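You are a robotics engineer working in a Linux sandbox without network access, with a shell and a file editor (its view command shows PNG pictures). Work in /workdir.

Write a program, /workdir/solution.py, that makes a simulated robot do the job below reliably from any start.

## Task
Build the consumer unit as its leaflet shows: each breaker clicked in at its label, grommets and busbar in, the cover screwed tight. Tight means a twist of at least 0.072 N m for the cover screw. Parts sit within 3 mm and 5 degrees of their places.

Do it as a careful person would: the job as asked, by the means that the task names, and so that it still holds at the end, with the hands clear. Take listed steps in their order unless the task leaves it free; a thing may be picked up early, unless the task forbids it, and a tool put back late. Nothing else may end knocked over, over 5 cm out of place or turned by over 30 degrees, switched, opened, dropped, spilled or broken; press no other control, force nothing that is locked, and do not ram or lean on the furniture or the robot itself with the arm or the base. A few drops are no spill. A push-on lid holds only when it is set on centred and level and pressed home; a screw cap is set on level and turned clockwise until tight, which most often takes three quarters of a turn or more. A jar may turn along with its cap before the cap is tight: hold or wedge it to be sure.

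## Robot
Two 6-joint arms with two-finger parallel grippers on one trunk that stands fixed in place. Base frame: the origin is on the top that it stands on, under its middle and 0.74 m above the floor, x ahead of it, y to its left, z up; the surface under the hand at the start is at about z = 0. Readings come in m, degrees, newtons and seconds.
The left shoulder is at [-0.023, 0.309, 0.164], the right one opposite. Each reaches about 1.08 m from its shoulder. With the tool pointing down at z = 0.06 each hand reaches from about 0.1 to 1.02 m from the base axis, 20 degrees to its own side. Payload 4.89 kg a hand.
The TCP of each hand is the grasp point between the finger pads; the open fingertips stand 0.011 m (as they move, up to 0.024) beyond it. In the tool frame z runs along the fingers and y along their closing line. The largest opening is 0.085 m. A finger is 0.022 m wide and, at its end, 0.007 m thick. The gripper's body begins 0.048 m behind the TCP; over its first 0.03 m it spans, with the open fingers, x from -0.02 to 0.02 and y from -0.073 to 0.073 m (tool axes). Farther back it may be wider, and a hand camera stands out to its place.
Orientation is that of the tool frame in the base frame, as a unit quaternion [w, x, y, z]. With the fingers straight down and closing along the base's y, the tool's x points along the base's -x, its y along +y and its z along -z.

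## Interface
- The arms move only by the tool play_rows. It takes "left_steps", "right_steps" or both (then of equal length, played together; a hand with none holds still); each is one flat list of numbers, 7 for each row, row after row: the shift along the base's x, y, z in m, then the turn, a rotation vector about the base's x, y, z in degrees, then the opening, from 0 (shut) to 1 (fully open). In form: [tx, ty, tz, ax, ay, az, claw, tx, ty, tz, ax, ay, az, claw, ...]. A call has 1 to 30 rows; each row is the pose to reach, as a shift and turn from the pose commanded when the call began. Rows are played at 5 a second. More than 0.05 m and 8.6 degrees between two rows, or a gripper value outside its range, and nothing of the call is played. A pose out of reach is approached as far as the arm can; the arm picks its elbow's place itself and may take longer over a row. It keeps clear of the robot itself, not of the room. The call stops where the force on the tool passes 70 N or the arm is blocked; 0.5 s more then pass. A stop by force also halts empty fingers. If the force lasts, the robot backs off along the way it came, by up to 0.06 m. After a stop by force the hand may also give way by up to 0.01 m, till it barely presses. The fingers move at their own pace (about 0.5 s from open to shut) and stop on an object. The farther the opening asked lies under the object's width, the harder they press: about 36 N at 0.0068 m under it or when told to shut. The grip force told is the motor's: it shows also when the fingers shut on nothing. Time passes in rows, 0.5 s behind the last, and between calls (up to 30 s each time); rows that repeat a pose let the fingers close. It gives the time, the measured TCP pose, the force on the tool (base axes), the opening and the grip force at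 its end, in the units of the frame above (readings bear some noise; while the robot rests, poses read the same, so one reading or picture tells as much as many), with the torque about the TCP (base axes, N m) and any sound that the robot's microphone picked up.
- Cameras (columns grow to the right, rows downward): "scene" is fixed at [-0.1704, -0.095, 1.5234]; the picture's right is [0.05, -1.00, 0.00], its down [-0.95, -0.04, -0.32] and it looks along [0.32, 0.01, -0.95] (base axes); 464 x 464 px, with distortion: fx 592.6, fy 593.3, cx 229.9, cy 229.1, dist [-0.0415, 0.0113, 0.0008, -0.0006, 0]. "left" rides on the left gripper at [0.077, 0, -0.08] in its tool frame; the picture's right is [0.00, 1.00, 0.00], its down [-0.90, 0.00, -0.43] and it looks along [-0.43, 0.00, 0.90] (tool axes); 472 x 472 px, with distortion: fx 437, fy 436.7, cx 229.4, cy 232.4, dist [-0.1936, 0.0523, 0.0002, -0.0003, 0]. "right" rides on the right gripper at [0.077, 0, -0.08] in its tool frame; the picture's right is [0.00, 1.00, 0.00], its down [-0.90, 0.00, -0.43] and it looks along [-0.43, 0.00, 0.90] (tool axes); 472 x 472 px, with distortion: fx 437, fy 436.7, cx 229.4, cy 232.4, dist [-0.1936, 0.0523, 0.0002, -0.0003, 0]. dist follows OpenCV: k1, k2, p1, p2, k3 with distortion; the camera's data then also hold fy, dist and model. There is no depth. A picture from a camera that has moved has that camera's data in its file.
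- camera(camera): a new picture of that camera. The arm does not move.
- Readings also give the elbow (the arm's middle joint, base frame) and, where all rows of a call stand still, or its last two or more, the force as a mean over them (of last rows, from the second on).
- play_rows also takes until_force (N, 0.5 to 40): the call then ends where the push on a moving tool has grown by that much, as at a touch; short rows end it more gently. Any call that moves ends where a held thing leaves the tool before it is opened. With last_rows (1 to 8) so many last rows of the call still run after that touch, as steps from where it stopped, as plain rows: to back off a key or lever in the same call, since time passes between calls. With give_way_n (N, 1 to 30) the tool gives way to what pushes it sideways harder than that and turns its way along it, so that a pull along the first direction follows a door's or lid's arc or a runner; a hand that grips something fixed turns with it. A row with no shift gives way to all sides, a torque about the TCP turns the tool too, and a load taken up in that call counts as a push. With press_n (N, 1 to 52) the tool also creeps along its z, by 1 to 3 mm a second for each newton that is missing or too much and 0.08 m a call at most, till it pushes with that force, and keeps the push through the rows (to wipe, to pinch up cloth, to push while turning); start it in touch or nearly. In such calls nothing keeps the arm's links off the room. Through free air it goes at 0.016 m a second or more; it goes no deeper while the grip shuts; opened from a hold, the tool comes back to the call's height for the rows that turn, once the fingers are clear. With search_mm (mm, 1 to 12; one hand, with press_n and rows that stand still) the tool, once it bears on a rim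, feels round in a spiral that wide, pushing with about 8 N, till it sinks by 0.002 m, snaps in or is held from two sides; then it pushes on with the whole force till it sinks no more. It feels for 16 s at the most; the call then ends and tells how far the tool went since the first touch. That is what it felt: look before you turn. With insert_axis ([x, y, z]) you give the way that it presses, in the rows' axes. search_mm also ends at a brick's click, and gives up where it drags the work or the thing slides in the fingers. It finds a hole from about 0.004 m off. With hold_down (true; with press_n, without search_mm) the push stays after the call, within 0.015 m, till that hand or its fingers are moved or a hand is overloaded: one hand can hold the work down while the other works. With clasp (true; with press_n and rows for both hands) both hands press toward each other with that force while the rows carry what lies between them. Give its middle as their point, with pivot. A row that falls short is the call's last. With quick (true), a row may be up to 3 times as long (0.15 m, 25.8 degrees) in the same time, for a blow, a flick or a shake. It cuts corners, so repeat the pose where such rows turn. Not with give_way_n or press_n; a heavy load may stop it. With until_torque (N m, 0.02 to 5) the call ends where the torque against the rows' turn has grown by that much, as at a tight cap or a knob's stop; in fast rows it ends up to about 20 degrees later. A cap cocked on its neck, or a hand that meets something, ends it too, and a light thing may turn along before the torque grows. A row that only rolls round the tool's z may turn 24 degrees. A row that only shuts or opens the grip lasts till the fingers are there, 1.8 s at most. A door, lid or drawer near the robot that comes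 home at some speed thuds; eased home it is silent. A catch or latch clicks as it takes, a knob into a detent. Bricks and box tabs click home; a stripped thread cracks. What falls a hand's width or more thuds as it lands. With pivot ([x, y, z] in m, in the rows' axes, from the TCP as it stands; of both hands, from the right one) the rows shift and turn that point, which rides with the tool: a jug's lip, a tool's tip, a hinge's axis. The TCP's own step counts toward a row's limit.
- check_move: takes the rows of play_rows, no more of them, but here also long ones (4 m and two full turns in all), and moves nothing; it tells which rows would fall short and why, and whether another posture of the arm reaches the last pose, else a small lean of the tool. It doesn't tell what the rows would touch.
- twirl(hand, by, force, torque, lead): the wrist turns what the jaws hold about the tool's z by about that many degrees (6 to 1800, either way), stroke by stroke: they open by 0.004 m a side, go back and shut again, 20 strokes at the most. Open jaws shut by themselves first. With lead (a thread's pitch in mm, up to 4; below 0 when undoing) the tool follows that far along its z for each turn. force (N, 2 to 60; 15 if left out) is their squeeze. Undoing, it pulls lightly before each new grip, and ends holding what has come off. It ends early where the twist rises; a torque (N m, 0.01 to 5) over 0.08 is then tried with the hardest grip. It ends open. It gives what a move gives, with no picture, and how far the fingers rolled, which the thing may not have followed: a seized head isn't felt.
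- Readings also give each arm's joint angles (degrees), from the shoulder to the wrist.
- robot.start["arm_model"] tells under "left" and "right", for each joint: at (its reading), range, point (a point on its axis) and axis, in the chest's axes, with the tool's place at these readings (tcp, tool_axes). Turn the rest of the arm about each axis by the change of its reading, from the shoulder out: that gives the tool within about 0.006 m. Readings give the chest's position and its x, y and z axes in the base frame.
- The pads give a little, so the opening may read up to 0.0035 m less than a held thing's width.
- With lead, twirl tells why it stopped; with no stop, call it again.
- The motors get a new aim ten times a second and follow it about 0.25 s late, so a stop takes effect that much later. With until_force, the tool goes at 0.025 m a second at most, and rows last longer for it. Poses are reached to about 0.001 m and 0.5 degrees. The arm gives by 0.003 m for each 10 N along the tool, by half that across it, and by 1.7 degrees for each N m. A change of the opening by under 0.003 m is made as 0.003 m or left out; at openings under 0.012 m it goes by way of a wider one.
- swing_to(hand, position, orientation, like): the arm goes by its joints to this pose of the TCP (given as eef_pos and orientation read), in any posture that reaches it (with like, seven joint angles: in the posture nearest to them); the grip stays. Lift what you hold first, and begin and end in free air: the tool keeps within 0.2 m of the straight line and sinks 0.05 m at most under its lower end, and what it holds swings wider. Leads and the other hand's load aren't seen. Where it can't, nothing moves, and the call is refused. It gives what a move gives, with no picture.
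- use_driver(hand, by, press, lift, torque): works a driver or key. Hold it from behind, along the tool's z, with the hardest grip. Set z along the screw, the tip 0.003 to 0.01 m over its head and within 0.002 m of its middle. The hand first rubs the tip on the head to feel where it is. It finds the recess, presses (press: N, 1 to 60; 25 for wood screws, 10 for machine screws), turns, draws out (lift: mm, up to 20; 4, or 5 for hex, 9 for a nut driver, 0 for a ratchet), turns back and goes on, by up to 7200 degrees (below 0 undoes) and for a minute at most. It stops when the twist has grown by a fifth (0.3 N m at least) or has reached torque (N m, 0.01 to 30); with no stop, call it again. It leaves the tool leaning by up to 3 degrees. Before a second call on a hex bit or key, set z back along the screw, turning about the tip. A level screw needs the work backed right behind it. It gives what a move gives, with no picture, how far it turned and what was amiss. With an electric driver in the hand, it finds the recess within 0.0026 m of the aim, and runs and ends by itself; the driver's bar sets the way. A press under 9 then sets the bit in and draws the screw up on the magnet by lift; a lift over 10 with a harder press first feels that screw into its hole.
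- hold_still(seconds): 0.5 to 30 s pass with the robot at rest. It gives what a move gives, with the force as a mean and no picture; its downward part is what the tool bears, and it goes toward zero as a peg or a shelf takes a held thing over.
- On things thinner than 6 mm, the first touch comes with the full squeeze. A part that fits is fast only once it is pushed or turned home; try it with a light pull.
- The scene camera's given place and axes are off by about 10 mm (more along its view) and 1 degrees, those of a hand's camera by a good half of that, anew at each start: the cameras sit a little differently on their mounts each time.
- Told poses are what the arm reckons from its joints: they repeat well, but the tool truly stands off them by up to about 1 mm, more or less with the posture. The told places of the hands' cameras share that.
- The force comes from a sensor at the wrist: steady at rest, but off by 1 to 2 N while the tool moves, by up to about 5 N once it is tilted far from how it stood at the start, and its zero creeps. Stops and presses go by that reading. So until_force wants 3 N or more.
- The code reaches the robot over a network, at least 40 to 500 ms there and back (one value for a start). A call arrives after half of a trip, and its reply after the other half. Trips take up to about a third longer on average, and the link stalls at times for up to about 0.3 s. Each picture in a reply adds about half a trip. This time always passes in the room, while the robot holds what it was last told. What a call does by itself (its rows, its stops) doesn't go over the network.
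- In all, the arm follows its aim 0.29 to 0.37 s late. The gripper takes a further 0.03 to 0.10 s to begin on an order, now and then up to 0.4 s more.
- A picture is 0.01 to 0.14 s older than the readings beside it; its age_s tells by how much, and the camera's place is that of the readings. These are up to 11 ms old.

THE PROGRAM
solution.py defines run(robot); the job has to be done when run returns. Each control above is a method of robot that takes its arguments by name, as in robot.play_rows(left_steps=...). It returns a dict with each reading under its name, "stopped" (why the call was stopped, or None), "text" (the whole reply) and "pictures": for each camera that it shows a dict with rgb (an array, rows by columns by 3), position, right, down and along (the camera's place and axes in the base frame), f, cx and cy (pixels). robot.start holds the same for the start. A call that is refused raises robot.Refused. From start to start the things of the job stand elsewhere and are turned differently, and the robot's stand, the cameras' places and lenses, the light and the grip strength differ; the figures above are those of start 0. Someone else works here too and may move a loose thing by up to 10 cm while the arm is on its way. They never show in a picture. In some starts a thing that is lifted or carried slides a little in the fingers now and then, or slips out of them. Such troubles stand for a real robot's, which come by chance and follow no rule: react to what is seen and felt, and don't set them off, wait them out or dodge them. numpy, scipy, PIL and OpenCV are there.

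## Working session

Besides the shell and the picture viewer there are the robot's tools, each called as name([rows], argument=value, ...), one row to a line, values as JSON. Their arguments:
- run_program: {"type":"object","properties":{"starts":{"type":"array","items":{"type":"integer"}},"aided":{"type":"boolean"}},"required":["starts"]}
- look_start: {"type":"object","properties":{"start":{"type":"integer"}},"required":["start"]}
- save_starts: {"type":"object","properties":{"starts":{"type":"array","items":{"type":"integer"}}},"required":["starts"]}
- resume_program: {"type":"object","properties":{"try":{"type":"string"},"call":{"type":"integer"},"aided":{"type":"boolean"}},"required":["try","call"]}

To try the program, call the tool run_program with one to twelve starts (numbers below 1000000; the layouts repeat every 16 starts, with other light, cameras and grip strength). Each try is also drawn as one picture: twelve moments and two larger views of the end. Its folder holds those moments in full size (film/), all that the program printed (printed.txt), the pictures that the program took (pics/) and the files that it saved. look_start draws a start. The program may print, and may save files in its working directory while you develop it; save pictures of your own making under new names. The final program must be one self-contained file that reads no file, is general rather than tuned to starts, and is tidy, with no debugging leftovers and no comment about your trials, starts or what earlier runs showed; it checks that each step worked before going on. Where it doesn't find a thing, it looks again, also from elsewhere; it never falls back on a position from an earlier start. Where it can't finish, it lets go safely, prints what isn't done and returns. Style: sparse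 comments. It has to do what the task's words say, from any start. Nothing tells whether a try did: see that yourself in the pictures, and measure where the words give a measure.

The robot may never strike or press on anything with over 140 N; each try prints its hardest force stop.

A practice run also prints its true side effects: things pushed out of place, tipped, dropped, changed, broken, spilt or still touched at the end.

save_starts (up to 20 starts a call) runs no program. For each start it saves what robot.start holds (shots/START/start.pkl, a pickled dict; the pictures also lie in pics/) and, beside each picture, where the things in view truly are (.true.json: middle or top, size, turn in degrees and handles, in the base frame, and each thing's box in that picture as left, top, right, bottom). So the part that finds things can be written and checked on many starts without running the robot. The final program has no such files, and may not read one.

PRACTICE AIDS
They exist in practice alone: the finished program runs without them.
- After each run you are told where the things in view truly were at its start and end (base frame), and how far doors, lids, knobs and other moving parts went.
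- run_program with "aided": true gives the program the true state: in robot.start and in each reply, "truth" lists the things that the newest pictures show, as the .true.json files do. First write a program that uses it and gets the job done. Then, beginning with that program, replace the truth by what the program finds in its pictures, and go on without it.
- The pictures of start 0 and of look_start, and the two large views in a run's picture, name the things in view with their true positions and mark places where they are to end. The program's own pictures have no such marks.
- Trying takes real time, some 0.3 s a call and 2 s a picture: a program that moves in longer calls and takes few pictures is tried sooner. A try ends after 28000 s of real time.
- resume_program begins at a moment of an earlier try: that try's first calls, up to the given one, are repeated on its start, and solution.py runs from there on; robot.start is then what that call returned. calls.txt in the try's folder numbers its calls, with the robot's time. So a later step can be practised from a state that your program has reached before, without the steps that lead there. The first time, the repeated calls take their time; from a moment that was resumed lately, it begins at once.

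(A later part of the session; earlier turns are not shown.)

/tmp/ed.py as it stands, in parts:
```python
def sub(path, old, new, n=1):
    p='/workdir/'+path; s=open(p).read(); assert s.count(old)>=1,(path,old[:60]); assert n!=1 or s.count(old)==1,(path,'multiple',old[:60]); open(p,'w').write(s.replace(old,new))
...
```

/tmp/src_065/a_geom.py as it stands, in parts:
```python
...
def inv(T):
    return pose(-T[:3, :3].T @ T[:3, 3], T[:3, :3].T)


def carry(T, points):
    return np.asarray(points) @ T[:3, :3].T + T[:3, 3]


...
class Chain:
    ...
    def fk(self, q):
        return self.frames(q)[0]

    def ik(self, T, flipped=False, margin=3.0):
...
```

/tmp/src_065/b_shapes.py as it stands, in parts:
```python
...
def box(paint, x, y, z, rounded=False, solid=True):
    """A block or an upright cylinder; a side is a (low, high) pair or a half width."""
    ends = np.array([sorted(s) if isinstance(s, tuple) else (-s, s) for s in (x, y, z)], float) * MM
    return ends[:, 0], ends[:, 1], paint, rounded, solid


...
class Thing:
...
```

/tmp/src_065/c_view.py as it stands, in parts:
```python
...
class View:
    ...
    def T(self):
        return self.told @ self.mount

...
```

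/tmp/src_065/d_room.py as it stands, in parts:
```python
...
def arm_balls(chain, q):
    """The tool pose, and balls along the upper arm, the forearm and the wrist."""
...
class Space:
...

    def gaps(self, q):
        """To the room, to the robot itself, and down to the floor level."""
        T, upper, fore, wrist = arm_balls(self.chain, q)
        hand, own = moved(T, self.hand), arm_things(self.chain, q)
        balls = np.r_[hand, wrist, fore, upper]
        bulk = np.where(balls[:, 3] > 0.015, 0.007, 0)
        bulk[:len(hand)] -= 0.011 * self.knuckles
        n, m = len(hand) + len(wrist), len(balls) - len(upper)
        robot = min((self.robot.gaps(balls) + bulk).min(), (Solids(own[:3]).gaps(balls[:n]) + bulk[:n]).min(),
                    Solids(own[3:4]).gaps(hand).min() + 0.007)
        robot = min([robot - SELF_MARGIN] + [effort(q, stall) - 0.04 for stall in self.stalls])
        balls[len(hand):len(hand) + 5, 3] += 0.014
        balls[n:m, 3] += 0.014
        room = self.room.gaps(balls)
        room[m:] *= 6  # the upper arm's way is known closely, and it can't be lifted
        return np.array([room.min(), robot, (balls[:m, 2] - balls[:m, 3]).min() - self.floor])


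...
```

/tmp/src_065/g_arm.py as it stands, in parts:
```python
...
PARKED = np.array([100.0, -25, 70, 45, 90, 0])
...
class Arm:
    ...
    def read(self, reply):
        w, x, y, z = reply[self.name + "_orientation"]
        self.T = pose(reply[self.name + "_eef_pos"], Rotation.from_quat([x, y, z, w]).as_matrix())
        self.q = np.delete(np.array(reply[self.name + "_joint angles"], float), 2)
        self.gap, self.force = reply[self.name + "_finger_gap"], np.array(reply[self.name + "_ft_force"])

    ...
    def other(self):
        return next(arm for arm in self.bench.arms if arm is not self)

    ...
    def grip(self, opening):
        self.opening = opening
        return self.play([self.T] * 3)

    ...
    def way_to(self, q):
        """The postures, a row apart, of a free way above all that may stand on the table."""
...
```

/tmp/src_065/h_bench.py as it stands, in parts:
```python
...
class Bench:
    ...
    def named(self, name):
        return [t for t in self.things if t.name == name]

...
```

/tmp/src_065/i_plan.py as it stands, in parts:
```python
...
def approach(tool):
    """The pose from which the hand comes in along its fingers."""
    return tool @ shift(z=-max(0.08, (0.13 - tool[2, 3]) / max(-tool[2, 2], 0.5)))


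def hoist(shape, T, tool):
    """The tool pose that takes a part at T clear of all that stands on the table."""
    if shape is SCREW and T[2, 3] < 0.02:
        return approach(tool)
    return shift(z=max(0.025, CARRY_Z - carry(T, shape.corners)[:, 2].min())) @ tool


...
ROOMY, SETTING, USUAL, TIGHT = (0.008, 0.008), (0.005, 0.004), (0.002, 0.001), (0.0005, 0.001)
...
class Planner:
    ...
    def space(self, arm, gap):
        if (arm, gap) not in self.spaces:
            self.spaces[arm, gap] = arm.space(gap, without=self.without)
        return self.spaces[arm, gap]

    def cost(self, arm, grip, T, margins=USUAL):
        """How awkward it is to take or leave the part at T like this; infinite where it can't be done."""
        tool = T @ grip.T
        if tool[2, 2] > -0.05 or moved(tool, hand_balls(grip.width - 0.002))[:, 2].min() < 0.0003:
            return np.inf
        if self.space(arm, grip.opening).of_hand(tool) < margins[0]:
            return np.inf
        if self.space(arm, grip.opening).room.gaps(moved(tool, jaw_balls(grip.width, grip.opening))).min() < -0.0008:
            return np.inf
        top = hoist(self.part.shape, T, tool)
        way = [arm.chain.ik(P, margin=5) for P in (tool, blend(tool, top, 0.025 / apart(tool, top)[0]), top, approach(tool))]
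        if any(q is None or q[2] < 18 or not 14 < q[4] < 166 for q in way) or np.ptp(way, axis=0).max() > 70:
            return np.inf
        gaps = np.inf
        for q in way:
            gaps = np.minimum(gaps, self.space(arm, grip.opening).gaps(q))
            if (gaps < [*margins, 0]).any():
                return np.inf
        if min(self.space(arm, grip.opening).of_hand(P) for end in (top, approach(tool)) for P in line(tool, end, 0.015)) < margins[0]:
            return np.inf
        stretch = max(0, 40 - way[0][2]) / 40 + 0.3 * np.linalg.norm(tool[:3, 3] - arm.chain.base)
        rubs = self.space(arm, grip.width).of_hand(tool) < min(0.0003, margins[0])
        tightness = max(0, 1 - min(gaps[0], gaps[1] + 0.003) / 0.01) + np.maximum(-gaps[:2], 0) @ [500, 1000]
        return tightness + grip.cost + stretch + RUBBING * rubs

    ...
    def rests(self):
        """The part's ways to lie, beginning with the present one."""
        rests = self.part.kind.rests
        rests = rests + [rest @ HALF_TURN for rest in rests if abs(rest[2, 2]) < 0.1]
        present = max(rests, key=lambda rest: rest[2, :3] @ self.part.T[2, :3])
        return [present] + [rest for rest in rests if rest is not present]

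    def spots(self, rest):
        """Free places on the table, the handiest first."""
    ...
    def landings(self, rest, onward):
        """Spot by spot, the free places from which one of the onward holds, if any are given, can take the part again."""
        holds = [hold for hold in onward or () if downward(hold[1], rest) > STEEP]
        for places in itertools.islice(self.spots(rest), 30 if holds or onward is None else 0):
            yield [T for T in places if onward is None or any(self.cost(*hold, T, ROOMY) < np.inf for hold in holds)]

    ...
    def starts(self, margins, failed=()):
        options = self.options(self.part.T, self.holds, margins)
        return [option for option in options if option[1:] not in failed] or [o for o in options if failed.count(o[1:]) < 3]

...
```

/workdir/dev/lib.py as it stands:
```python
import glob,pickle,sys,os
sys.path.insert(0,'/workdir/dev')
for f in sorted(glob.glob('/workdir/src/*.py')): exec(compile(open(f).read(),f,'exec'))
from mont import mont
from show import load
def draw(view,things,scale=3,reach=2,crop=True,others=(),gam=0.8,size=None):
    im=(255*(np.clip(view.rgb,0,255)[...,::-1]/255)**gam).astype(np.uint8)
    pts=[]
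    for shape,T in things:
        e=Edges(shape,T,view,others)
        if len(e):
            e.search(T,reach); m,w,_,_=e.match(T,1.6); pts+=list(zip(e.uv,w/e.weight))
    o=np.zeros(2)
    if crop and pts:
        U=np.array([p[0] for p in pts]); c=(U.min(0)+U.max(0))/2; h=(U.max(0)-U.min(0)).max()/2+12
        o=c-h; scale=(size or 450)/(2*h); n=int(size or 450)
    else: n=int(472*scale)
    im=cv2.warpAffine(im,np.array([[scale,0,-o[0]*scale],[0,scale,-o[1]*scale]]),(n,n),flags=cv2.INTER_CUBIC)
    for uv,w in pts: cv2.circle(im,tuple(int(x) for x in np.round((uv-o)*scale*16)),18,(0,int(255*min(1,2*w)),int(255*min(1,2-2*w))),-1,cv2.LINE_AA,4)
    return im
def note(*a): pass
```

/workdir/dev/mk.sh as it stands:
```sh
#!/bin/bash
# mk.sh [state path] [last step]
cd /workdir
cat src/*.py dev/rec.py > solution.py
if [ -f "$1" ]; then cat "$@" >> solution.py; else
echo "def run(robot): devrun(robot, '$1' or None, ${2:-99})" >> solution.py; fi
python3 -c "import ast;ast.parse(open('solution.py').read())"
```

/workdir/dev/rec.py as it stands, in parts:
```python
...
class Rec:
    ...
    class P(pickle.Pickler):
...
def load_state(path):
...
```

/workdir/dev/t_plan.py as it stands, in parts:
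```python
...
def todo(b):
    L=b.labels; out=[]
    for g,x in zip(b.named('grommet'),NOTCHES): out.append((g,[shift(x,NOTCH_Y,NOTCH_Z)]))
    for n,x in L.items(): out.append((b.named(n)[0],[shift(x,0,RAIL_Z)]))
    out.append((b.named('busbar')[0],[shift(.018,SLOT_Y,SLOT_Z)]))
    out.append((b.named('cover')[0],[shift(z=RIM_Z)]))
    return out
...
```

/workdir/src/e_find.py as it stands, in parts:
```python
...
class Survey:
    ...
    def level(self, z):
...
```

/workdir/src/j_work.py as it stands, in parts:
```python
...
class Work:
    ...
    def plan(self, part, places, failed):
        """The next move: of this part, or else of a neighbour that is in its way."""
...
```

```bash
cd /workdir; cat > dev/t_ways.py <<'E'
from replay import *
from t_plan import todo, lean
import time
ROUNDS=[0]
_rng=np.random.default_rng
def spy(*a): ROUNDS[0]+=1; return _rng(*a)
np.random.default_rng=spy
for run in sys.argv[1:]:
    b=load_state(glob.glob(f'/workdir/runs/{run}/state_00*')[0]); W=Work(b); o=[]; t0=time.time(); n=0
    for a in b.arms: a.stalls=[]; a.q=PARKED; a.T=a.chain.fk(PARKED)
    def go(arm,q):
        r=''
        if q is not PARKED and not arm.other.parked: r+=go(arm.other,PARKED)
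        ROUNDS[0]=0; t=time.time()
        try: arm.way_to(q); r+='~%.0f'%(time.time()-t) if ROUNDS[0] and time.time()-t>1.5 else ''
        except Stalled: r+='<NOWAY>'
        arm.q=q; return r
    for p,places in todo(b):
        w=p.name[:4]
        for k in range(6):
            t=time.time()
            try: th,m=W.plan(p,places,[])
            except Trouble: w+=':NONE'; break
            arm=m.arm; n+=1; w+=':'+('' if th is p else '['+th.name[:4]+']')+arm.name[0]+(f'({m.cost:.0f})' if m.cost>3 else '')+(f'[{time.time()-t:.0f}s]' if time.time()-t>10 else '')
            tool=th.T@m.grip.T; T=m.target if not m.final else b.box.T@m.target
            arm.opening=arm.gap=m.grip.opening; w+=go(arm,arm.chain.ik(approach(tool)))
            arm.q=arm.chain.ik(hoist(th.shape,th.T,tool)); arm.load=Thing('l',th.shape,inv(m.grip.T)); arm.gap=m.grip.width; b.things.remove(th)
            w+=go(arm,arm.chain.ik(hoist(th.shape,T,T@m.grip.T)))
            arm.q=arm.chain.ik(approach(T@m.grip.T)); b.things.append(th); th.T=T; arm.load=None
            if m.final: break
        p.T=b.box.T@places[0]; p.done=True; o.append(w)
    print(int(run.split('start')[1])%16,n,' '.join(x for x in o if len(x)>6),'%.0f s'%(time.time()-t0),flush=True)
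E
cd dev; export OMP_NUM_THREADS=1 OPENBLAS_NUM_THREADS=1
A="055_start144 057_start145 057_start146 057_start147 057_start148 057_start149 057_start150 057_start151"; B="057_start152 055_start137 055_start138 055_start139 055_start140 055_start141 055_start142 055_start143 067_start192"
timeout 570 python3 t_ways.py $A > /tmp/o1 2>&1 & timeout 570 python3 t_ways.py $B > /tmp/o2 2>&1; wait; cat /tmp/o1 /tmp/o2; cp /tmp/o1 /tmp/w_before; cat /tmp/o2 >> /tmp/w_before
```

```text
0 17 main:r[17s]:r<NOWAY>:r<NOWAY> eart:r:r oven:r:r 59 s
1 18 grom:r:r main:r[11s]:l:r eart:l:r:l 50 s
2 15 main:r:r eart:r:r 27 s
3 17 main:l[12s]:r:l eart:r:l:r 43 s
4 17 grom:l:l main:r:r eart:r:l:r 33 s
5 18 grom:l:r main:r[10s]:r:r eart:r:r:r 45 s
6 18 grom:r:l main:r[15s]:r:r eart:r:r:r 51 s
7 16 main:r[12s]:r:r eart:l:r 40 s
8 16 main:l:l eart:r:r busb:r:r(4) 25 s
9 17 main:r:l eart:r:r:r busb:r:r(4) 34 s
10 16 grom:l:l main:r:r:r 28 s
11 17 main:r[12s]:r:r eart:r:r ligh:r:r busb:r(4) 44 s
12 16 grom:l:l eart:l:r oven:r:r busb:r(4) 31 s
13 16 main:r[18s]:l:r eart:l:r 51 s
14 18 grom:r:r eart:l:l:r oven:r:l fan :l:l 37 s
15 15 grom:r:l eart:l:r 30 s
0 18 main:r[57s]:r[25s]<NOWAY><NOWAY>:r:r eart:r:r oven:r:r 129 s
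```

```bash
cd /workdir; python3 - <<'E'
exec(open('/tmp/ed.py').read())
sub('src/d_room.py','''    def gaps(self, q):
        """To the room, to the robot itself, and down to the floor level."""''','''    def swings_to(self, q):
        """Whether the shoulder passes over all that stands near it as the arm swings out to this posture."""
        upper = [arm_balls(self.chain, np.r_[first, q[1:]])[1] for first in np.arange(q[0], max(q[0], 0) + 1, 8)]
        return self.room.gaps(np.concatenate(upper)).min() > 0.002

    def gaps(self, q):
        """To the room, to the robot itself, and down to the floor level."""''')
sub('src/i_plan.py','''        stretch = max(0, 40 - way[0][2]) / 40''','''        cut_off = not all(self.space(arm, grip.opening).swings_to(q) for q in way[2:])
        if cut_off and margins > USUAL:
            return np.inf
        stretch = 3 * cut_off + max(0, 40 - way[0][2]) / 40''')
E
cd dev; export OMP_NUM_THREADS=1 OPENBLAS_NUM_THREADS=1
A="055_start144 057_start145 057_start146 057_start147 057_start148 057_start149 057_start150 057_start151 061_start176"; B="057_start152 055_start137 055_start138 055_start139 055_start140 055_start141 055_start142 055_start143 067_start192"
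timeout 570 python3 t_ways.py $A > /tmp/o1 2>&1 & timeout 570 python3 t_ways.py $B > /tmp/o2 2>&1; wait; cat /tmp/o1 /tmp/o2
```

```text
0 18 main:r[70s]:r[31s]:r:r eart:r:r oven:r:r 127 s
1 18 grom:r:r main:r[12s]:l:r eart:l:r:l 51 s
2 15 main:r:r eart:r:r 26 s
3 17 main:l[11s]:r:l eart:r:l:r 43 s
4 17 grom:l:l main:r:r eart:r:l:r 35 s
5 18 grom:l:r main:r[11s]:r:r eart:r:r:r 48 s
6 18 grom:r:l main:r[15s]:r:r eart:r:r:r 52 s
7 16 main:r[12s]:r:r eart:l:r 40 s
0 18 main:r[59s]:r[23s]:r:r eart:r:r oven:r:r 109 s
8 16 main:l:l eart:r:r busb:r:r(4) 25 s
9 17 main:r:l eart:r:r:r busb:r:r(4) 38 s
10 16 grom:l:l main:r:r:r 32 s
11 17 main:r[12s]:r:r eart:r:r ligh:r:r busb:r(4) 43 s
12 16 grom:l:l eart:l:r oven:r:r busb:r(4) 29 s
13 16 main:r[20s]:l[10s]:r eart:l:r 54 s
14 18 grom:r:r eart:l:l:r oven:r:l fan :l:l 40 s
15 15 grom:r:l eart:l:r 29 s
0 18 main:r[56s]:r[21s]:r:r eart:r:r oven:r:r 104 s
```

```bash
cd /workdir/dev; export OMP_NUM_THREADS=1 OPENBLAS_NUM_THREADS=1; python3 t_nw.py 055_start144 > /tmp/o1 & python3 t_nw.py 061_start176; wait; cat /tmp/o1; cat > t_tmp.py <<'E'
from replay import *
b=load_state(glob.glob(f'/workdir/runs/055_start144/state_03*')[0]); p=b.named('main switch')[0]; P=Planner(b,p)
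print(p.T.round(2))
for r in P.rests()[:2]: print([ (carry(s[0],p.shape.centre)[:2].round(2).tolist(),len(s)) if s else None for s in itertools.islice(P.spots(r),60)])
for c,a,g in P.starts(USUAL): print(round(c,1),a.name,(p.T@g.T)[:3,2].round(2),g.T[:3,2].round(2),g.width)
E
python3 t_tmp.py
```

```text
0 right False [ 0.484 -0.407  0.018] [ 0.006 -0.001 -1.   ] -> [ 0.4   -0.461  0.018] [ 0.  0. -1.] 59 s
    to take [100. -25.  70.  45.  90.   0.] [0.316 0.088 0.383] [-18.  -6. 130. 124.  90. -34.] [0.05  0.11  0.011] 27 0 s
    carry [-18.  -8. 127. 119.  90. -34.] [0.05  0.108 0.012] [-28. -21. 136. 115.  90.  32.] [0.034 0.109 0.012] 11 0 s
1 right False [ 0.4   -0.461  0.018] [ 0.25  -0.433 -0.866] -> [ 0.3   -0.481  0.018] [-0.433 -0.25  -0.866] 25 s
    to take [-28. -19. 139. 120.  90.  32.] [0.035 0.11  0.011] [   0.  -23.  151.  144.  116. -123.] [0.058 0.053 0.008] 28 0 s
    carry [ -10.  -23.  149.  147.  112. -134.] [0.067 0.066 0.012] [-19. -13. 131.  97. 112. -45.] [0.067 0.056 0.012] 16 0 s
2 right False [ 0.3   -0.481  0.018] [-0.612 -0.354 -0.707] -> [ 0.36  -0.421  0.04 ] [-0.    -0.707 -0.707] 2 s
    to take [-13.  -4. 126.  99. 110. -39.] [0.068 0.061 0.008] [ -5.  11. 112.  84. 114. -27.] [0.023 0.053 0.009] 3 0 s
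    carry [-13.  -2. 125.  87. 119. -34.] [0.065 0.04  0.012] [  9. -15. 136. 112. 134. 103.] [0.069 0.068 0.012] 25 0 s
3 right True [ 0.36  -0.421  0.04 ] [ 0.  0. -1.] -> [0.354 0.057 0.057] [ 0.  0. -1.] 1 s
    to take [ 19.  -4. 135. 113. 132. 116.] [0.043 0.07  0.009] [ -27.  -27.  139.  112.   90. -117.] [0.041 0.097 0.033] 29 0 s
    carry [ -27.  -29.  135.  106.   90. -117.] [0.04  0.086 0.012] [ 45.  11. 102. 113.  90. 135.] [0.031 0.108 0.012] 39 0 s
0 right False [ 0.486 -0.407  0.018] [ 0.008 -0.003 -1.   ] -> [ 0.48  -0.435  0.018] [ 0.  0. -1.] 66 s
    to take [100. -25.  70.  45.  90.   0.] [0.313 0.088 0.383] [-18.  -6. 130. 124.  90. -33.] [0.049 0.11  0.011] 27 0 s
    carry [-18.  -8. 127. 120.  90. -33.] [0.049 0.108 0.012] [-20.  -8. 127. 119.  90.  10.] [0.062 0.11  0.012] 7 0 s
1 right False [ 0.48  -0.435  0.018] [ 0.433 -0.25  -0.866] -> [ 0.28  -0.475  0.018] [-0.433 -0.25  -0.866] 31 s
    to take [-20.  -6. 130. 123.  90.  10.] [0.062 0.11  0.011] [ -11.  -21.  154.  162.   99. -164.] [0.058 0.035 0.008] 28 0 s
    carry [ -15.  -15.  148.  161.   97. -167.] [0.045 0.074 0.012] [-19. -16. 133.  96. 112. -45.] [0.063 0.055 0.012] 23 0 s
2 right False [ 0.28  -0.475  0.018] [-0.612 -0.354 -0.707] -> [ 0.36  -0.435  0.04 ] [-0.612 -0.354 -0.707] 2 s
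    to take [-13.  -7. 129.  99. 110. -39.] [0.07  0.061 0.008] [ -5.   9. 115.  85. 114. 154.] [0.011 0.074 0.009] 33 0 s
    carry [-13.  -5. 127.  86. 119. 147.] [0.063 0.068 0.012] [ -7.   2. 113.  77. 115. -28.] [0.056 0.049 0.012] 28 0 s
3 right True [ 0.36  -0.435  0.04 ] [ 0.  0. -1.] -> [0.356 0.058 0.058] [ 0.001  0.001 -1.   ] 1 s
    to take [ -3.  14. 109.  83. 113. -25.] [0.009 0.057 0.009] [-29. -27. 139. 112.  90. -59.] [0.025 0.098 0.033] 7 0 s
    carry [-29. -29. 135. 106.  90. -59.] [0.025 0.087 0.012] [ 44.  12. 102. 113.  90. 134.] [0.03  0.108 0.012] 31 0 s
[[-0.01 -0.26 -0.96  0.52]
 [ 0.    0.96 -0.26 -0.4 ]
 [ 1.   -0.   -0.01  0.02]
 [ 0.    0.    0.    1.  ]]
[([0.44, -0.41], 12), ([0.48, -0.43], 12), ([0.52, -0.41], 12), ([0.4, -0.41], 12), ([0.44, -0.45], 12), ([0.56, -0.41], 12), ([0.52, -0.45], 12), ([0.4, -0.45], 12), ([0.36, -0.43], 12), ([0.48, -0.39], 11), ([0.36, -0.47], 12), ([0.48, -0.47], 12), ([0.32, -0.47], 12), ([0.44, -0.37], 7), ([0.56, -0.37], 10), ([0.36, -0.39], 8), ([0.52, -0.37], 5), None, ([0.4, -0.37], 1), None, ([0.56, -0.45], 12), ([0.28, -0.47], 12), ([0.22, -0.47], 12), ([0.56, -0.19], 3), ([0.32, -0.43], 10), None, None, None, None, None, None, None, None, None, None, None, None, None, None, None, None, None, None, None, None, ([0.2, -0.43], 5), None, None, None, None, None, None, None, None, None, None, ([0.18, -0.47], 8), None, None, None]
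[([0.44, -0.41], 12), ([0.48, -0.43], 12), ([0.52, -0.41], 12), ([0.4, -0.41], 12), ([0.44, -0.45], 12), ([0.56, -0.41], 12), ([0.52, -0.45], 12), ([0.4, -0.45], 12), ([0.36, -0.43], 12), ([0.48, -0.39], 12), ([0.36, -0.47], 12), ([0.48, -0.47], 12), ([0.32, -0.47], 12), ([0.44, -0.37], 12), ([0.56, -0.37], 12), ([0.36, -0.39], 12), ([0.52, -0.37], 6), None, ([0.4, -0.37], 4), ([0.34, -0.19], 2), ([0.56, -0.45], 12), ([0.28, -0.47], 12), ([0.22, -0.47], 12), ([0.56, -0.19], 6), ([0.32, -0.43], 12), ([0.28, -0.29], 2), None, None, None, ([0.56, -0.23], 2), None, None, ([0.32, -0.39], 4), ([0.48, -0.07], 2), None, None, None, None, None, None, None, None, None, None, None, ([0.2, -0.43], 12), None, None, None, None, ([0.28, -0.43], 4), ([0.24, -0.43], 4), None, ([0.14, -0.07], 4), None, None, ([0.18, -0.47], 8), ([0.12, -0.27], 2), None, None]
0.1 right [ 0.01 -0.   -1.  ] [-1.  0. -0.] 0.0442
0.1 right [ 0.01 -0.   -1.  ] [-1.  0. -0.] 0.0442
0.4 right [ 0.01 -0.   -1.  ] [-1.  0. -0.] 0.0442
0.4 right [ 0.01 -0.   -1.  ] [-1.  0. -0.] 0.0442
1.3 right [ 0.01 -0.   -1.  ] [-1.  0.  0.] 0.0455
1.4 right [ 0.01 -0.   -1.  ] [-1.  0.  0.] 0.0455
1.4 right [ 0.01 -0.   -1.  ] [-1.  0.  0.] 0.0455
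```

```bash
cd /workdir; cp -r src /tmp/src_070; python3 - <<'E'
exec(open('/tmp/ed.py').read())
sub('src/i_plan.py','itertools.islice(self.spots(rest), 30 if','itertools.islice(filter(None, self.spots(rest)), 30 if')
E
cd dev; export OMP_NUM_THREADS=1 OPENBLAS_NUM_THREADS=1
A="055_start144 057_start145 057_start146 057_start147 057_start148 057_start149 057_start150 057_start151 061_start176"; B="057_start152 055_start137 055_start138 055_start139 055_start140 055_start141 055_start142 055_start143 067_start192"
timeout 570 python3 t_ways.py $A > /tmp/o1 2>&1 & timeout 570 python3 t_ways.py $B > /tmp/o2 2>&1; wait; cat /tmp/o1 /tmp/o2
```

```text
0 17 main:r[23s]:l:l eart:r:r oven:r:r 49 s
1 18 grom:r:r main:r[13s]:l:r eart:l[10s]:r:l 53 s
2 15 main:r:r eart:r:r 25 s
3 17 main:l[11s]:r:l eart:r:l:r 43 s
4 17 grom:l:l main:r:r eart:r:l:r 36 s
5 18 grom:l:r main:r[12s]:r:r eart:r[11s]:r:r 50 s
6 18 grom:r:l main:r[15s]:r:r eart:r:r:r 52 s
7 16 main:r[12s]:r:r eart:l:r 40 s
0 17 main:r[20s]:l:l eart:r:r oven:r:r 49 s
8 16 main:l:l eart:r:r busb:r:r(4) 24 s
9 17 main:r:l eart:r[11s]:r:r busb:r:r(4) 38 s
10 16 grom:l:l main:r[12s]:r:r 33 s
11 17 main:r[12s]:r:r eart:r:r ligh:r:r busb:r(4) 42 s
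12 16 grom:l:l eart:l:r oven:r:r busb:r(4) 29 s
13 16 main:r[20s]:l[10s]:r eart:l:r 53 s
14 18 grom:r:r eart:l[10s]:l:r oven:r:l fan :l:l 37 s
15 15 grom:r:l eart:l:r 27 s
0 17 main:r[17s]:l:l eart:r:r oven:r:r 44 s
```

```bash
cd /workdir; dev/mk.sh; cat dev/sum.sh; sed -n 1,40p dev/chk.py | cut -c1-200
```

```text
#!/bin/bash
# sum.sh NNN : troubles and ends of a batch
for d in /workdir/runs/$1_start*; do echo "--- ${d##*/}: $(tail -1 $d/notes.txt | cut -c1-120)"; grep -E "DROP|TROUBLE|again|search [0-9]|gone. .*,.*,|fast| on |CRASH|FAILED" $d/notes.txt | cut -c1-120 | head -${2:-14}; done
from replay import *
GOAL={'comb busbar':[(.32,-.018,.068)],'cable grommet':[(.4287,y,.067) for y in(-.06,0,.06)],'cover screw':[(.355,y,.081) for y in(-.104,.104)],'consumer unit cover':[(.355,0,.09)]}
for n,y in zip(['main switch','earth leakage breaker','oven breaker','hob breaker','socket breaker','fan breaker','lighting breaker'],[72,36,9,-9,-27,-45,-63]): GOAL[n]=[(.355,y/1000,.058)]
GOAL['blanking piece']=[(.355,-.081,.053)]
for d in sorted(glob.glob(f'/workdir/runs/{sys.argv[1]}_start*')):
    recs=records(os.path.basename(d)); lay=int(d.split('start')[-1])%16; y0={3:.035,8:.035,9:.035,14:-.215}.get(lay,-.015); o=[]
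    for n,gs in GOAL.items():
        for g in gs:
            g=np.array(g)+[0,y0,0]
            last=[t for _,_,r in recs for t in r.get('truth') or [] if t['name']==n and 'centre' in t and (len(gs)==1 or np.linalg.norm(t['centre']-g)<.02)][-1:]
            e=(last[0]['centre']-g)*1000 if last else np.full(3,999)
            if np.abs(e).max()>1.05 or n=='comb busbar': o.append(f'{n} {e.round(1)}')
    print(d[-12:],o)
```

run_program(starts=[208,224,240,256,193,199,205,206], aided=true)

```text
start 208: the program ran to its end; ended at 1518 s after 523 calls; force stops 0; side effects: none; picture: runs/070_start208/film.png
truly, at the start (base frame, m): comb busbar middle [0.121, 0.03, 0.014], turned 97.0 degrees; cable grommet middle [0.248, 0.208, 0.015], turned -46.0 degrees; cable grommet middle [0.084, 0.134, 0.015], turned -62.0 degrees; cable grommet middle [0.175, 0.102, 0.015], turned 36.0 degrees; consumer unit cover middle [0.376, 0.268, 0.013], turned -92.0 degrees; main switch middle [0.485, -0.407, 0.018], turned 166.0 degrees; earth leakage breaker middle [0.183, -0.152, 0.018], turned 86.0 degrees; oven breaker middle [0.184, -0.325, 0.041], turned -94.0 degrees; hob breaker middle [0.436, -0.18, 0.041], turned -83.0 degrees; socket breaker middle [0.371, -0.32, 0.041], turned -82.0 degrees; fan breaker middle [0.188, -0.236, 0.041], turned -96.0 degrees; lighting breaker middle [0.303, -0.24, 0.041], turned -104.0 degrees; blanking piece middle [0.235, -0.376, 0.036], turned -106.0 degrees; cover screw middle [0.176, 0.471, 0.003], turned -19.0 degrees; electric cross screwdriver middle [0.492, -0.271, 0.159], turned -72.0 degrees; way bar (green end pushed in: it drives in; red: o middle [0.488, -0.273, 0.108], slid to 0.005 (shut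 -0.005, open 0.005)
truly, at the end (base frame, m): cable grommet middle [0.429, -0.015, 0.067], turned 90.0 degrees; cable grommet middle [0.429, 0.045, 0.067], turned -90.0 degrees; cable grommet middle [0.429, -0.075, 0.067], turned -90.0 degrees; consumer unit cover middle [0.355, -0.015, 0.09], turned -90.0 degrees; main switch middle [0.355, 0.057, 0.058], turned -90.0 degrees; earth leakage breaker middle [0.355, 0.021, 0.058], turned -90.0 degrees; oven breaker middle [0.355, -0.006, 0.058], turned -90.0 degrees; hob breaker middle [0.355, -0.024, 0.058], turned -90.0 degrees; socket breaker middle [0.355, -0.042, 0.058], turned -90.0 degrees; fan breaker middle [0.355, -0.06, 0.058], turned -90.0 degrees; lighting breaker middle [0.355, -0.078, 0.058], turned -90.0 degrees; blanking piece middle [0.355, -0.096, 0.053], turned 90.0 degrees; cover screw middle [0.355, 0.089, 0.081], turned -129.0 degrees; cover screw middle [0.355, -0.119, 0.081], turned 162.0 degrees
truly, parts that move: way bar (green end pushed in: it drives in; red: o slides from -5 (shut) to 5 (open) mm: 5 at the start, 5 to 5 on the way, 5 at the end; electric cross screwdriver shaft turns from 0 (shut) to 360 (open) degrees: 0 at the start, 0 to 0 on the way, 0 at the end

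start 224: the program ran to its end; ended at 1522 s after 500 calls; force stops 0; side effects: none; picture: runs/070_start224/film.png
truly, at the start (base frame, m): comb busbar middle [0.121, 0.03, 0.014], turned 97.0 degrees; cable grommet middle [0.248, 0.208, 0.015], turned -46.0 degrees; cable grommet middle [0.084, 0.134, 0.015], turned -62.0 degrees; cable grommet middle [0.175, 0.102, 0.015], turned 36.0 degrees; consumer unit cover middle [0.376, 0.268, 0.013], turned -92.0 degrees; main switch middle [0.485, -0.407, 0.018], turned 166.0 degrees; earth leakage breaker middle [0.183, -0.152, 0.018], turned 86.0 degrees; oven breaker middle [0.184, -0.325, 0.041], turned -94.0 degrees; hob breaker middle [0.436, -0.18, 0.041], turned -83.0 degrees; socket breaker middle [0.371, -0.32, 0.041], turned -82.0 degrees; fan breaker middle [0.188, -0.236, 0.041], turned -96.0 degrees; lighting breaker middle [0.303, -0.24, 0.041], turned -104.0 degrees; blanking piece middle [0.235, -0.376, 0.036], turned -106.0 degrees; cover screw middle [0.131, 0.235, 0.003], turned 109.0 degrees; electric cross screwdriver middle [0.492, -0.271, 0.159], turned -72.0 degrees; way bar (green end pushed in: it drives in; red: o middle [0.488, -0.273, 0.108], slid to 0.005 (shut -0.005, open 0.005)
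truly, at the end (base frame, m): consumer unit cover middle [0.355, -0.015, 0.09], turned -90.0 degrees; main switch middle [0.355, 0.057, 0.058], turned -90.0 degrees; earth leakage breaker middle [0.355, 0.022, 0.058], turned -90.0 degrees; oven breaker middle [0.355, -0.006, 0.058], turned -90.0 degrees; hob breaker middle [0.355, -0.024, 0.058], turned -90.0 degrees; socket breaker middle [0.355, -0.042, 0.058], turned -90.0 degrees; fan breaker middle [0.355, -0.06, 0.058], turned -90.0 degrees; lighting breaker middle [0.355, -0.078, 0.058], turned -90.0 degrees; blanking piece middle [0.355, -0.096, 0.053], turned 90.0 degrees; cover screw middle [0.355, -0.119, 0.081], turned 160.0 degrees
truly, parts that move: way bar (green end pushed in: it drives in; red: o slides from -5 (shut) to 5 (open) mm: 5 at the start, 5 to 5 on the way, 5 at the end; electric cross screwdriver shaft turns from 0 (shut) to 360 (open) degrees: 0 at the start, -4676.8 to 0 on the way, -4676.8 at the end

start 240: the program ran to its end; ended at 1378 s after 488 calls; force stops 0; side effects: none; picture: runs/070_start240/film.png
truly, at the start (base frame, m): comb busbar middle [0.121, 0.03, 0.014], turned 97.0 degrees; cable grommet middle [0.248, 0.208, 0.015], turned -46.0 degrees; cable grommet middle [0.084, 0.134, 0.015], turned -62.0 degrees; cable grommet middle [0.175, 0.102, 0.015], turned 36.0 degrees; consumer unit cover middle [0.376, 0.268, 0.013], turned -92.0 degrees; main switch middle [0.485, -0.407, 0.018], turned 166.0 degrees; earth leakage breaker middle [0.183, -0.152, 0.018], turned 86.0 degrees; hob breaker middle [0.436, -0.18, 0.041], turned -83.0 degrees; socket breaker middle [0.371, -0.32, 0.041], turned -82.0 degrees; lighting breaker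 middle [0.303, -0.24, 0.041], turned -104.0 degrees; blanking piece middle [0.235, -0.376, 0.036], turned -106.0 degrees; electric cross screwdriver middle [0.492, -0.271, 0.159], turned -72.0 degrees; consumer unit leaflet middle [0.6, 0.086, 0.133], turned -86.0 degrees; way bar (green end pushed in: it drives in; red: o middle [0.488, -0.273, 0.108], slid to 0.005 (shut -0.005, open 0.005); electric cross screwdriver shaft middle [0.493, -0.271, 0.055], turned to 0.0 degrees (shut 0.0, open 360.0); tool block middle [0.493, -0.271, 0.035], turned -72.0 degrees
truly, at the end (base frame, m): consumer unit cover middle [0.355, -0.015, 0.09], turned -90.0 degrees; main switch middle [0.355, 0.057, 0.058], turned -90.0 degrees; earth leakage breaker middle [0.355, 0.021, 0.058], turned -90.0 degrees; oven breaker middle [0.355, -0.006, 0.058], turned -90.0 degrees; cover screw middle [0.355, -0.119, 0.081], turned 163.0 degrees
truly, parts that move: way bar (green end pushed in: it drives in; red: o slides from -5 (shut) to 5 (open) mm: 5 at the start, 5 to 5 on the way, 5 at the end; electric cross screwdriver shaft turns from 0 (shut) to 360 (open) degrees: 0 at the start, -4643.6 to 0 on the way, -4643.6 at the end

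start 256: the program ran to its end; ended at 1398 s after 499 calls; force stops 0; side effects: none; picture: runs/070_start256/film.png
truly, at the start (base frame, m): comb busbar middle [0.121, 0.03, 0.014], turned 97.0 degrees; cable grommet middle [0.248, 0.208, 0.015], turned -46.0 degrees; cable grommet middle [0.084, 0.134, 0.015], turned -62.0 degrees; cable grommet middle [0.175, 0.102, 0.015], turned 36.0 degrees; consumer unit cover middle [0.376, 0.268, 0.013], turned -92.0 degrees; main switch middle [0.485, -0.407, 0.018], turned 166.0 degrees; earth leakage breaker middle [0.183, -0.152, 0.018], turned 86.0 degrees; oven breaker middle [0.184, -0.325, 0.041], turned -94.0 degrees; hob breaker middle [0.436, -0.18, 0.041], turned -83.0 degrees; socket breaker middle [0.371, -0.32, 0.041], turned -82.0 degrees; fan breaker middle [0.188, -0.236, 0.041], turned -96.0 degrees; lighting breaker middle [0.303, -0.24, 0.041], turned -104.0 degrees; blanking piece middle [0.235, -0.376, 0.036], turned -106.0 degrees; electric cross screwdriver middle [0.492, -0.271, 0.159], turned -72.0 degrees; way bar (green end pushed in: it drives in; red: o middle [0.488, -0.273, 0.108], slid to 0.005 (shut -0.005, open 0.005); consumer unit leaflet middle [0.6, 0.086, 0.133], turned -86.0 degrees
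truly, at the end (base frame, m): consumer unit cover middle [0.355, -0.015, 0.09], turned -90.0 degrees; main switch middle [0.355, 0.057, 0.058], turned -90.0 degrees; earth leakage breaker middle [0.355, 0.021, 0.058], turned -90.0 degrees; oven breaker middle [0.355, -0.006, 0.058], turned -90.0 degrees; hob breaker middle [0.355, -0.024, 0.058], turned -90.0 degrees; socket breaker middle [0.355, -0.042, 0.058], turned -90.0 degrees; fan breaker middle [0.355, -0.06, 0.058], turned -90.0 degrees; lighting breaker middle [0.355, -0.077, 0.058], turned -90.0 degrees; blanking piece middle [0.355, -0.096, 0.053], turned 90.0 degrees; cover screw middle [0.355, -0.119, 0.081], turned 163.0 degrees
truly, parts that move: way bar (green end pushed in: it drives in; red: o slides from -5 (shut) to 5 (open) mm: 5 at the start, 5 to 5 on the way, 5 at the end; electric cross screwdriver shaft turns from 0 (shut) to 360 (open) degrees: 0 at the start, 0 to 0 on the way, 0 at the end

start 193: the program ran to its end; ended at 969 s after 233 calls; force stops 0; side effects: none; picture: runs/070_start193/film.png
truly, at the start (base frame, m): comb busbar middle [0.121, -0.15, 0.014], turned -179.0 degrees; cable grommet middle [0.179, 0.254, 0.015], turned 123.0 degrees; cable grommet middle [0.244, 0.178, 0.015], turned -133.0 degrees; cable grommet middle [0.115, 0.008, 0.015], turned -24.0 degrees; consumer unit cover middle [0.375, 0.305, 0.013], turned -81.0 degrees; main switch middle [0.234, -0.488, 0.018], turned -167.0 degrees; earth leakage breaker middle [0.133, -0.244, 0.018], turned -26.0 degrees; oven breaker middle [0.25, -0.308, 0.041], turned -95.0 degrees; hob breaker middle [0.348, -0.188, 0.041], turned -95.0 degrees; socket breaker middle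 [0.386, -0.424, 0.041], turned -72.0 degrees; fan breaker middle [0.251, -0.236, 0.041], turned -92.0 degrees; lighting breaker middle [0.38, -0.294, 0.041], turned -63.0 degrees; blanking piece middle [0.26, -0.388, 0.036], turned -67.0 degrees; cover screw middle [0.115, 0.228, 0.003], turned 162.0 degrees; cover screw middle [0.254, 0.265, 0.003], turned 82.0 degrees; electric cross screwdriver middle [0.482, -0.302, 0.159], turned -85.0 degrees
truly, at the end (base frame, m): comb busbar middle [0.121, -0.15, 0.014], turned -179.0 degrees; cable grommet middle [0.179, 0.254, 0.015], turned 123.0 degrees; cable grommet middle [0.14, -0.084, 0.005], turned 180.0 degrees; cable grommet middle [0.2, -0.184, 0.005], turned 30.0 degrees; consumer unit cover middle [0.364, 0.257, 0.013], turned -80.0 degrees; main switch middle [0.234, -0.488, 0.018], turned -167.0 degrees; earth leakage breaker middle [0.133, -0.244, 0.018], turned -26.0 degrees; oven breaker middle [0.25, -0.308, 0.041], turned -95.0 degrees; hob breaker middle [0.348, -0.188, 0.041], turned -95.0 degrees; socket breaker middle [0.386, -0.424, 0.041], turned -72.0 degrees; fan breaker middle [0.251, -0.236, 0.041], turned -92.0 degrees; lighting breaker middle [0.38, -0.294, 0.041], turned -63.0 degrees; blanking piece middle [0.26, -0.388, 0.036], turned -67.0 degrees; cover screw middle [0.115, 0.228, 0.003], turned 162.0 degrees; cover screw middle [0.254, 0.265, 0.003], turned 82.0 degrees
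truly, parts that move: way bar (green end pushed in: it drives in; red: o slides from -5 (shut) to 5 (open) mm: 5 at the start, 5 to 5 on the way, 5 at the end
FAILED grommet 1 the grommet has moved

start 199: the program ran to its end; ended at 1335 s after 515 calls; force stops 0; side effects: none; picture: runs/070_start199/film.png
truly, at the start (base frame, m): comb busbar middle [0.136, 0.058, 0.014], turned 91.0 degrees; cable grommet middle [0.105, 0.226, 0.015], turned -38.0 degrees; cable grommet middle [0.097, 0.134, 0.015], turned -11.0 degrees; cable grommet middle [0.174, 0.071, 0.015], turned 156.0 degrees; consumer unit cover middle [0.37, 0.322, 0.013], turned 15.0 degrees; main switch middle [0.443, -0.439, 0.018], turned 93.0 degrees; earth leakage breaker middle [0.192, -0.18, 0.018], turned -128.0 degrees; oven breaker middle [0.281, -0.316, 0.041], turned -68.0 degrees; hob breaker middle [0.351, -0.183, 0.041], turned -98.0 degrees; socket breaker middle [0.337, -0.416, 0.041], turned -97.0 degrees; lighting breaker middle [0.348, -0.244, 0.041], turned -94.0 degrees; blanking piece middle [0.306, -0.369, 0.036], turned -91.0 degrees; electric cross screwdriver middle [0.482, -0.281, 0.159], turned -107.0 degrees; way bar (green end pushed in: it drives in; red: o middle [0.478, -0.28, 0.108], slid to 0.005 (shut -0.005, open 0.005); consumer unit leaflet middle [0.614, 0.015, 0.133], turned -90.0 degrees; electric cross screwdriver shaft middle [0.483, -0.281, 0.055], turned to 0.0 degrees (shut 0.0, open 360.0)
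truly, at the end (base frame, m): cable grommet middle [0.428, -0.075, 0.067], turned -90.0 degrees; cable grommet middle [0.429, 0.045, 0.067], turned -90.0 degrees; cable grommet middle [0.429, -0.015, 0.067], turned 90.0 degrees; consumer unit cover middle [0.355, -0.015, 0.09], turned -90.0 degrees; main switch middle [0.355, 0.057, 0.058], turned -90.0 degrees; earth leakage breaker middle [0.355, 0.021, 0.058], turned -90.0 degrees; oven breaker middle [0.355, -0.006, 0.058], turned -90.0 degrees; hob breaker middle [0.355, -0.024, 0.058], turned -90.0 degrees; socket breaker middle [0.355, -0.042, 0.058], turned -90.0 degrees; fan breaker middle [0.355, -0.06, 0.058], turned -90.0 degrees; lighting breaker middle [0.355, -0.078, 0.058], turned -90.0 degrees; blanking piece middle [0.355, -0.096, 0.053], turned -90.0 degrees; cover screw middle [0.355, 0.089, 0.081], turned -6.0 degrees; cover screw middle [0.355, -0.119, 0.081], turned 161.0 degrees
truly, parts that move: way bar (green end pushed in: it drives in; red: o slides from -5 (shut) to 5 (open) mm: 5 at the start, 5 to 5 on the way, 5 at the end; electric cross screwdriver shaft turns from 0 (shut) to 360 (open) degrees: 0 at the start, 0 to 0 on the way, 0 at the end

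start 205: the program ran to its end; ended at 1388 s after 530 calls; force stops 0; side effects: none; picture: runs/070_start205/film.png
truly, at the start (base frame, m): comb busbar middle [0.21, -0.021, 0.021], turned -90.0 degrees; cable grommet middle [0.052, 0.154, 0.015], turned -49.0 degrees; cable grommet middle [0.292, 0.17, 0.015], turned 26.0 degrees; cable grommet middle [0.21, 0.1, 0.023], turned -90.0 degrees; consumer unit cover middle [0.415, 0.359, 0.013], turned 7.0 degrees; main switch middle [0.283, -0.449, 0.018], turned -133.0 degrees; earth leakage breaker middle [0.151, -0.184, 0.018], turned -108.0 degrees; oven breaker middle [0.228, -0.316, 0.041], turned -82.0 degrees; hob breaker middle [0.257, -0.184, 0.041], turned -102.0 degrees; socket breaker middle [0.353, -0.312, 0.041], turned -103.0 degrees; fan breaker middle [0.258, -0.228, 0.041], turned -89.0 degrees; lighting breaker middle [0.359, -0.204, 0.041], turned -96.0 degrees; cover screw middle [0.254, 0.447, 0.004], turned 133.0 degrees; cover screw middle [0.093, 0.243, 0.004], turned -157.0 degrees; electric cross screwdriver middle [0.49, -0.275, 0.159], turned -123.0 degrees; consumer unit leaflet middle [0.614, 0.015, 0.133], turned -90.0 degrees
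truly, at the end (base frame, m): cable grommet middle [0.429, 0.045, 0.067], turned -90.0 degrees; cable grommet middle [0.429, -0.015, 0.067], turned 90.0 degrees; cable grommet middle [0.429, -0.075, 0.067], turned -90.0 degrees; consumer unit cover middle [0.355, -0.014, 0.09], turned -90.0 degrees; main switch middle [0.355, 0.057, 0.058], turned -90.0 degrees; earth leakage breaker middle [0.355, 0.021, 0.058], turned -90.0 degrees; oven breaker middle [0.355, -0.006, 0.058], turned -90.0 degrees; hob breaker middle [0.355, -0.024, 0.058], turned -89.0 degrees; socket breaker middle [0.355, -0.042, 0.058], turned -90.0 degrees; fan breaker middle [0.355, -0.06, 0.058], turned -90.0 degrees; lighting breaker middle [0.355, -0.078, 0.058], turned -90.0 degrees; blanking piece middle [0.355, -0.096, 0.053], turned 90.0 degrees; cover screw middle [0.355, 0.089, 0.081], turned 8.0 degrees
truly, parts that move: way bar (green end pushed in: it drives in; red: o slides from -5 (shut) to 5 (open) mm: 5 at the start, 5 to 5 on the way, 5 at the end; electric cross screwdriver shaft turns from 0 (shut) to 360 (open) degrees: 0 at the start, 0 to 0 on the way, 0 at the end

start 206: the program ran to its end; ended at 2181 s after 681 calls; force stops 0; side effects: none; picture: runs/070_start206/film.png
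truly, at the start (base frame, m): comb busbar middle [0.125, -0.204, 0.014], turned 132.0 degrees; cable grommet middle [0.118, -0.012, 0.015], turned -158.0 degrees; cable grommet middle [0.176, -0.111, 0.015], turned -113.0 degrees; cable grommet middle [0.06, -0.169, 0.015], turned -105.0 degrees; consumer unit cover middle [0.378, 0.077, 0.013], turned 113.0 degrees; main switch middle [0.414, -0.521, 0.041], turned -89.0 degrees; earth leakage breaker middle [0.216, -0.383, 0.018], turned 176.0 degrees; oven breaker middle [0.203, -0.524, 0.041], turned -82.0 degrees; hob breaker middle [0.438, -0.411, 0.041], turned -84.0 degrees; socket breaker middle [0.388, -0.582, 0.041], turned -112.0 degrees; lighting breaker middle [0.362, -0.46, 0.041], turned -96.0 degrees; blanking piece middle [0.246, -0.582, 0.036], turned -92.0 degrees; consumer unit leaflet middle [0.612, -0.16, 0.133], turned -89.0 degrees
truly, at the end (base frame, m): consumer unit cover middle [0.355, -0.214, 0.09], turned -90.0 degrees; fan breaker middle [0.355, -0.26, 0.058], turned -90.0 degrees; lighting breaker middle [0.355, -0.278, 0.058], turned -90.0 degrees; blanking piece middle [0.355, -0.296, 0.053], turned 90.0 degrees; cover screw middle [0.355, -0.111, 0.081], turned 6.0 degrees
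truly, parts that move: way bar (green end pushed in: it drives in; red: o slides from -5 (shut) to 5 (open) mm: 5 at the start, 5 to 5 on the way, 5 at the end; electric cross screwdriver shaft turns from 0 (shut) to 360 (open) degrees: 0 at the start, -4637.3 to 0 on the way, -4637.3 at the end
```

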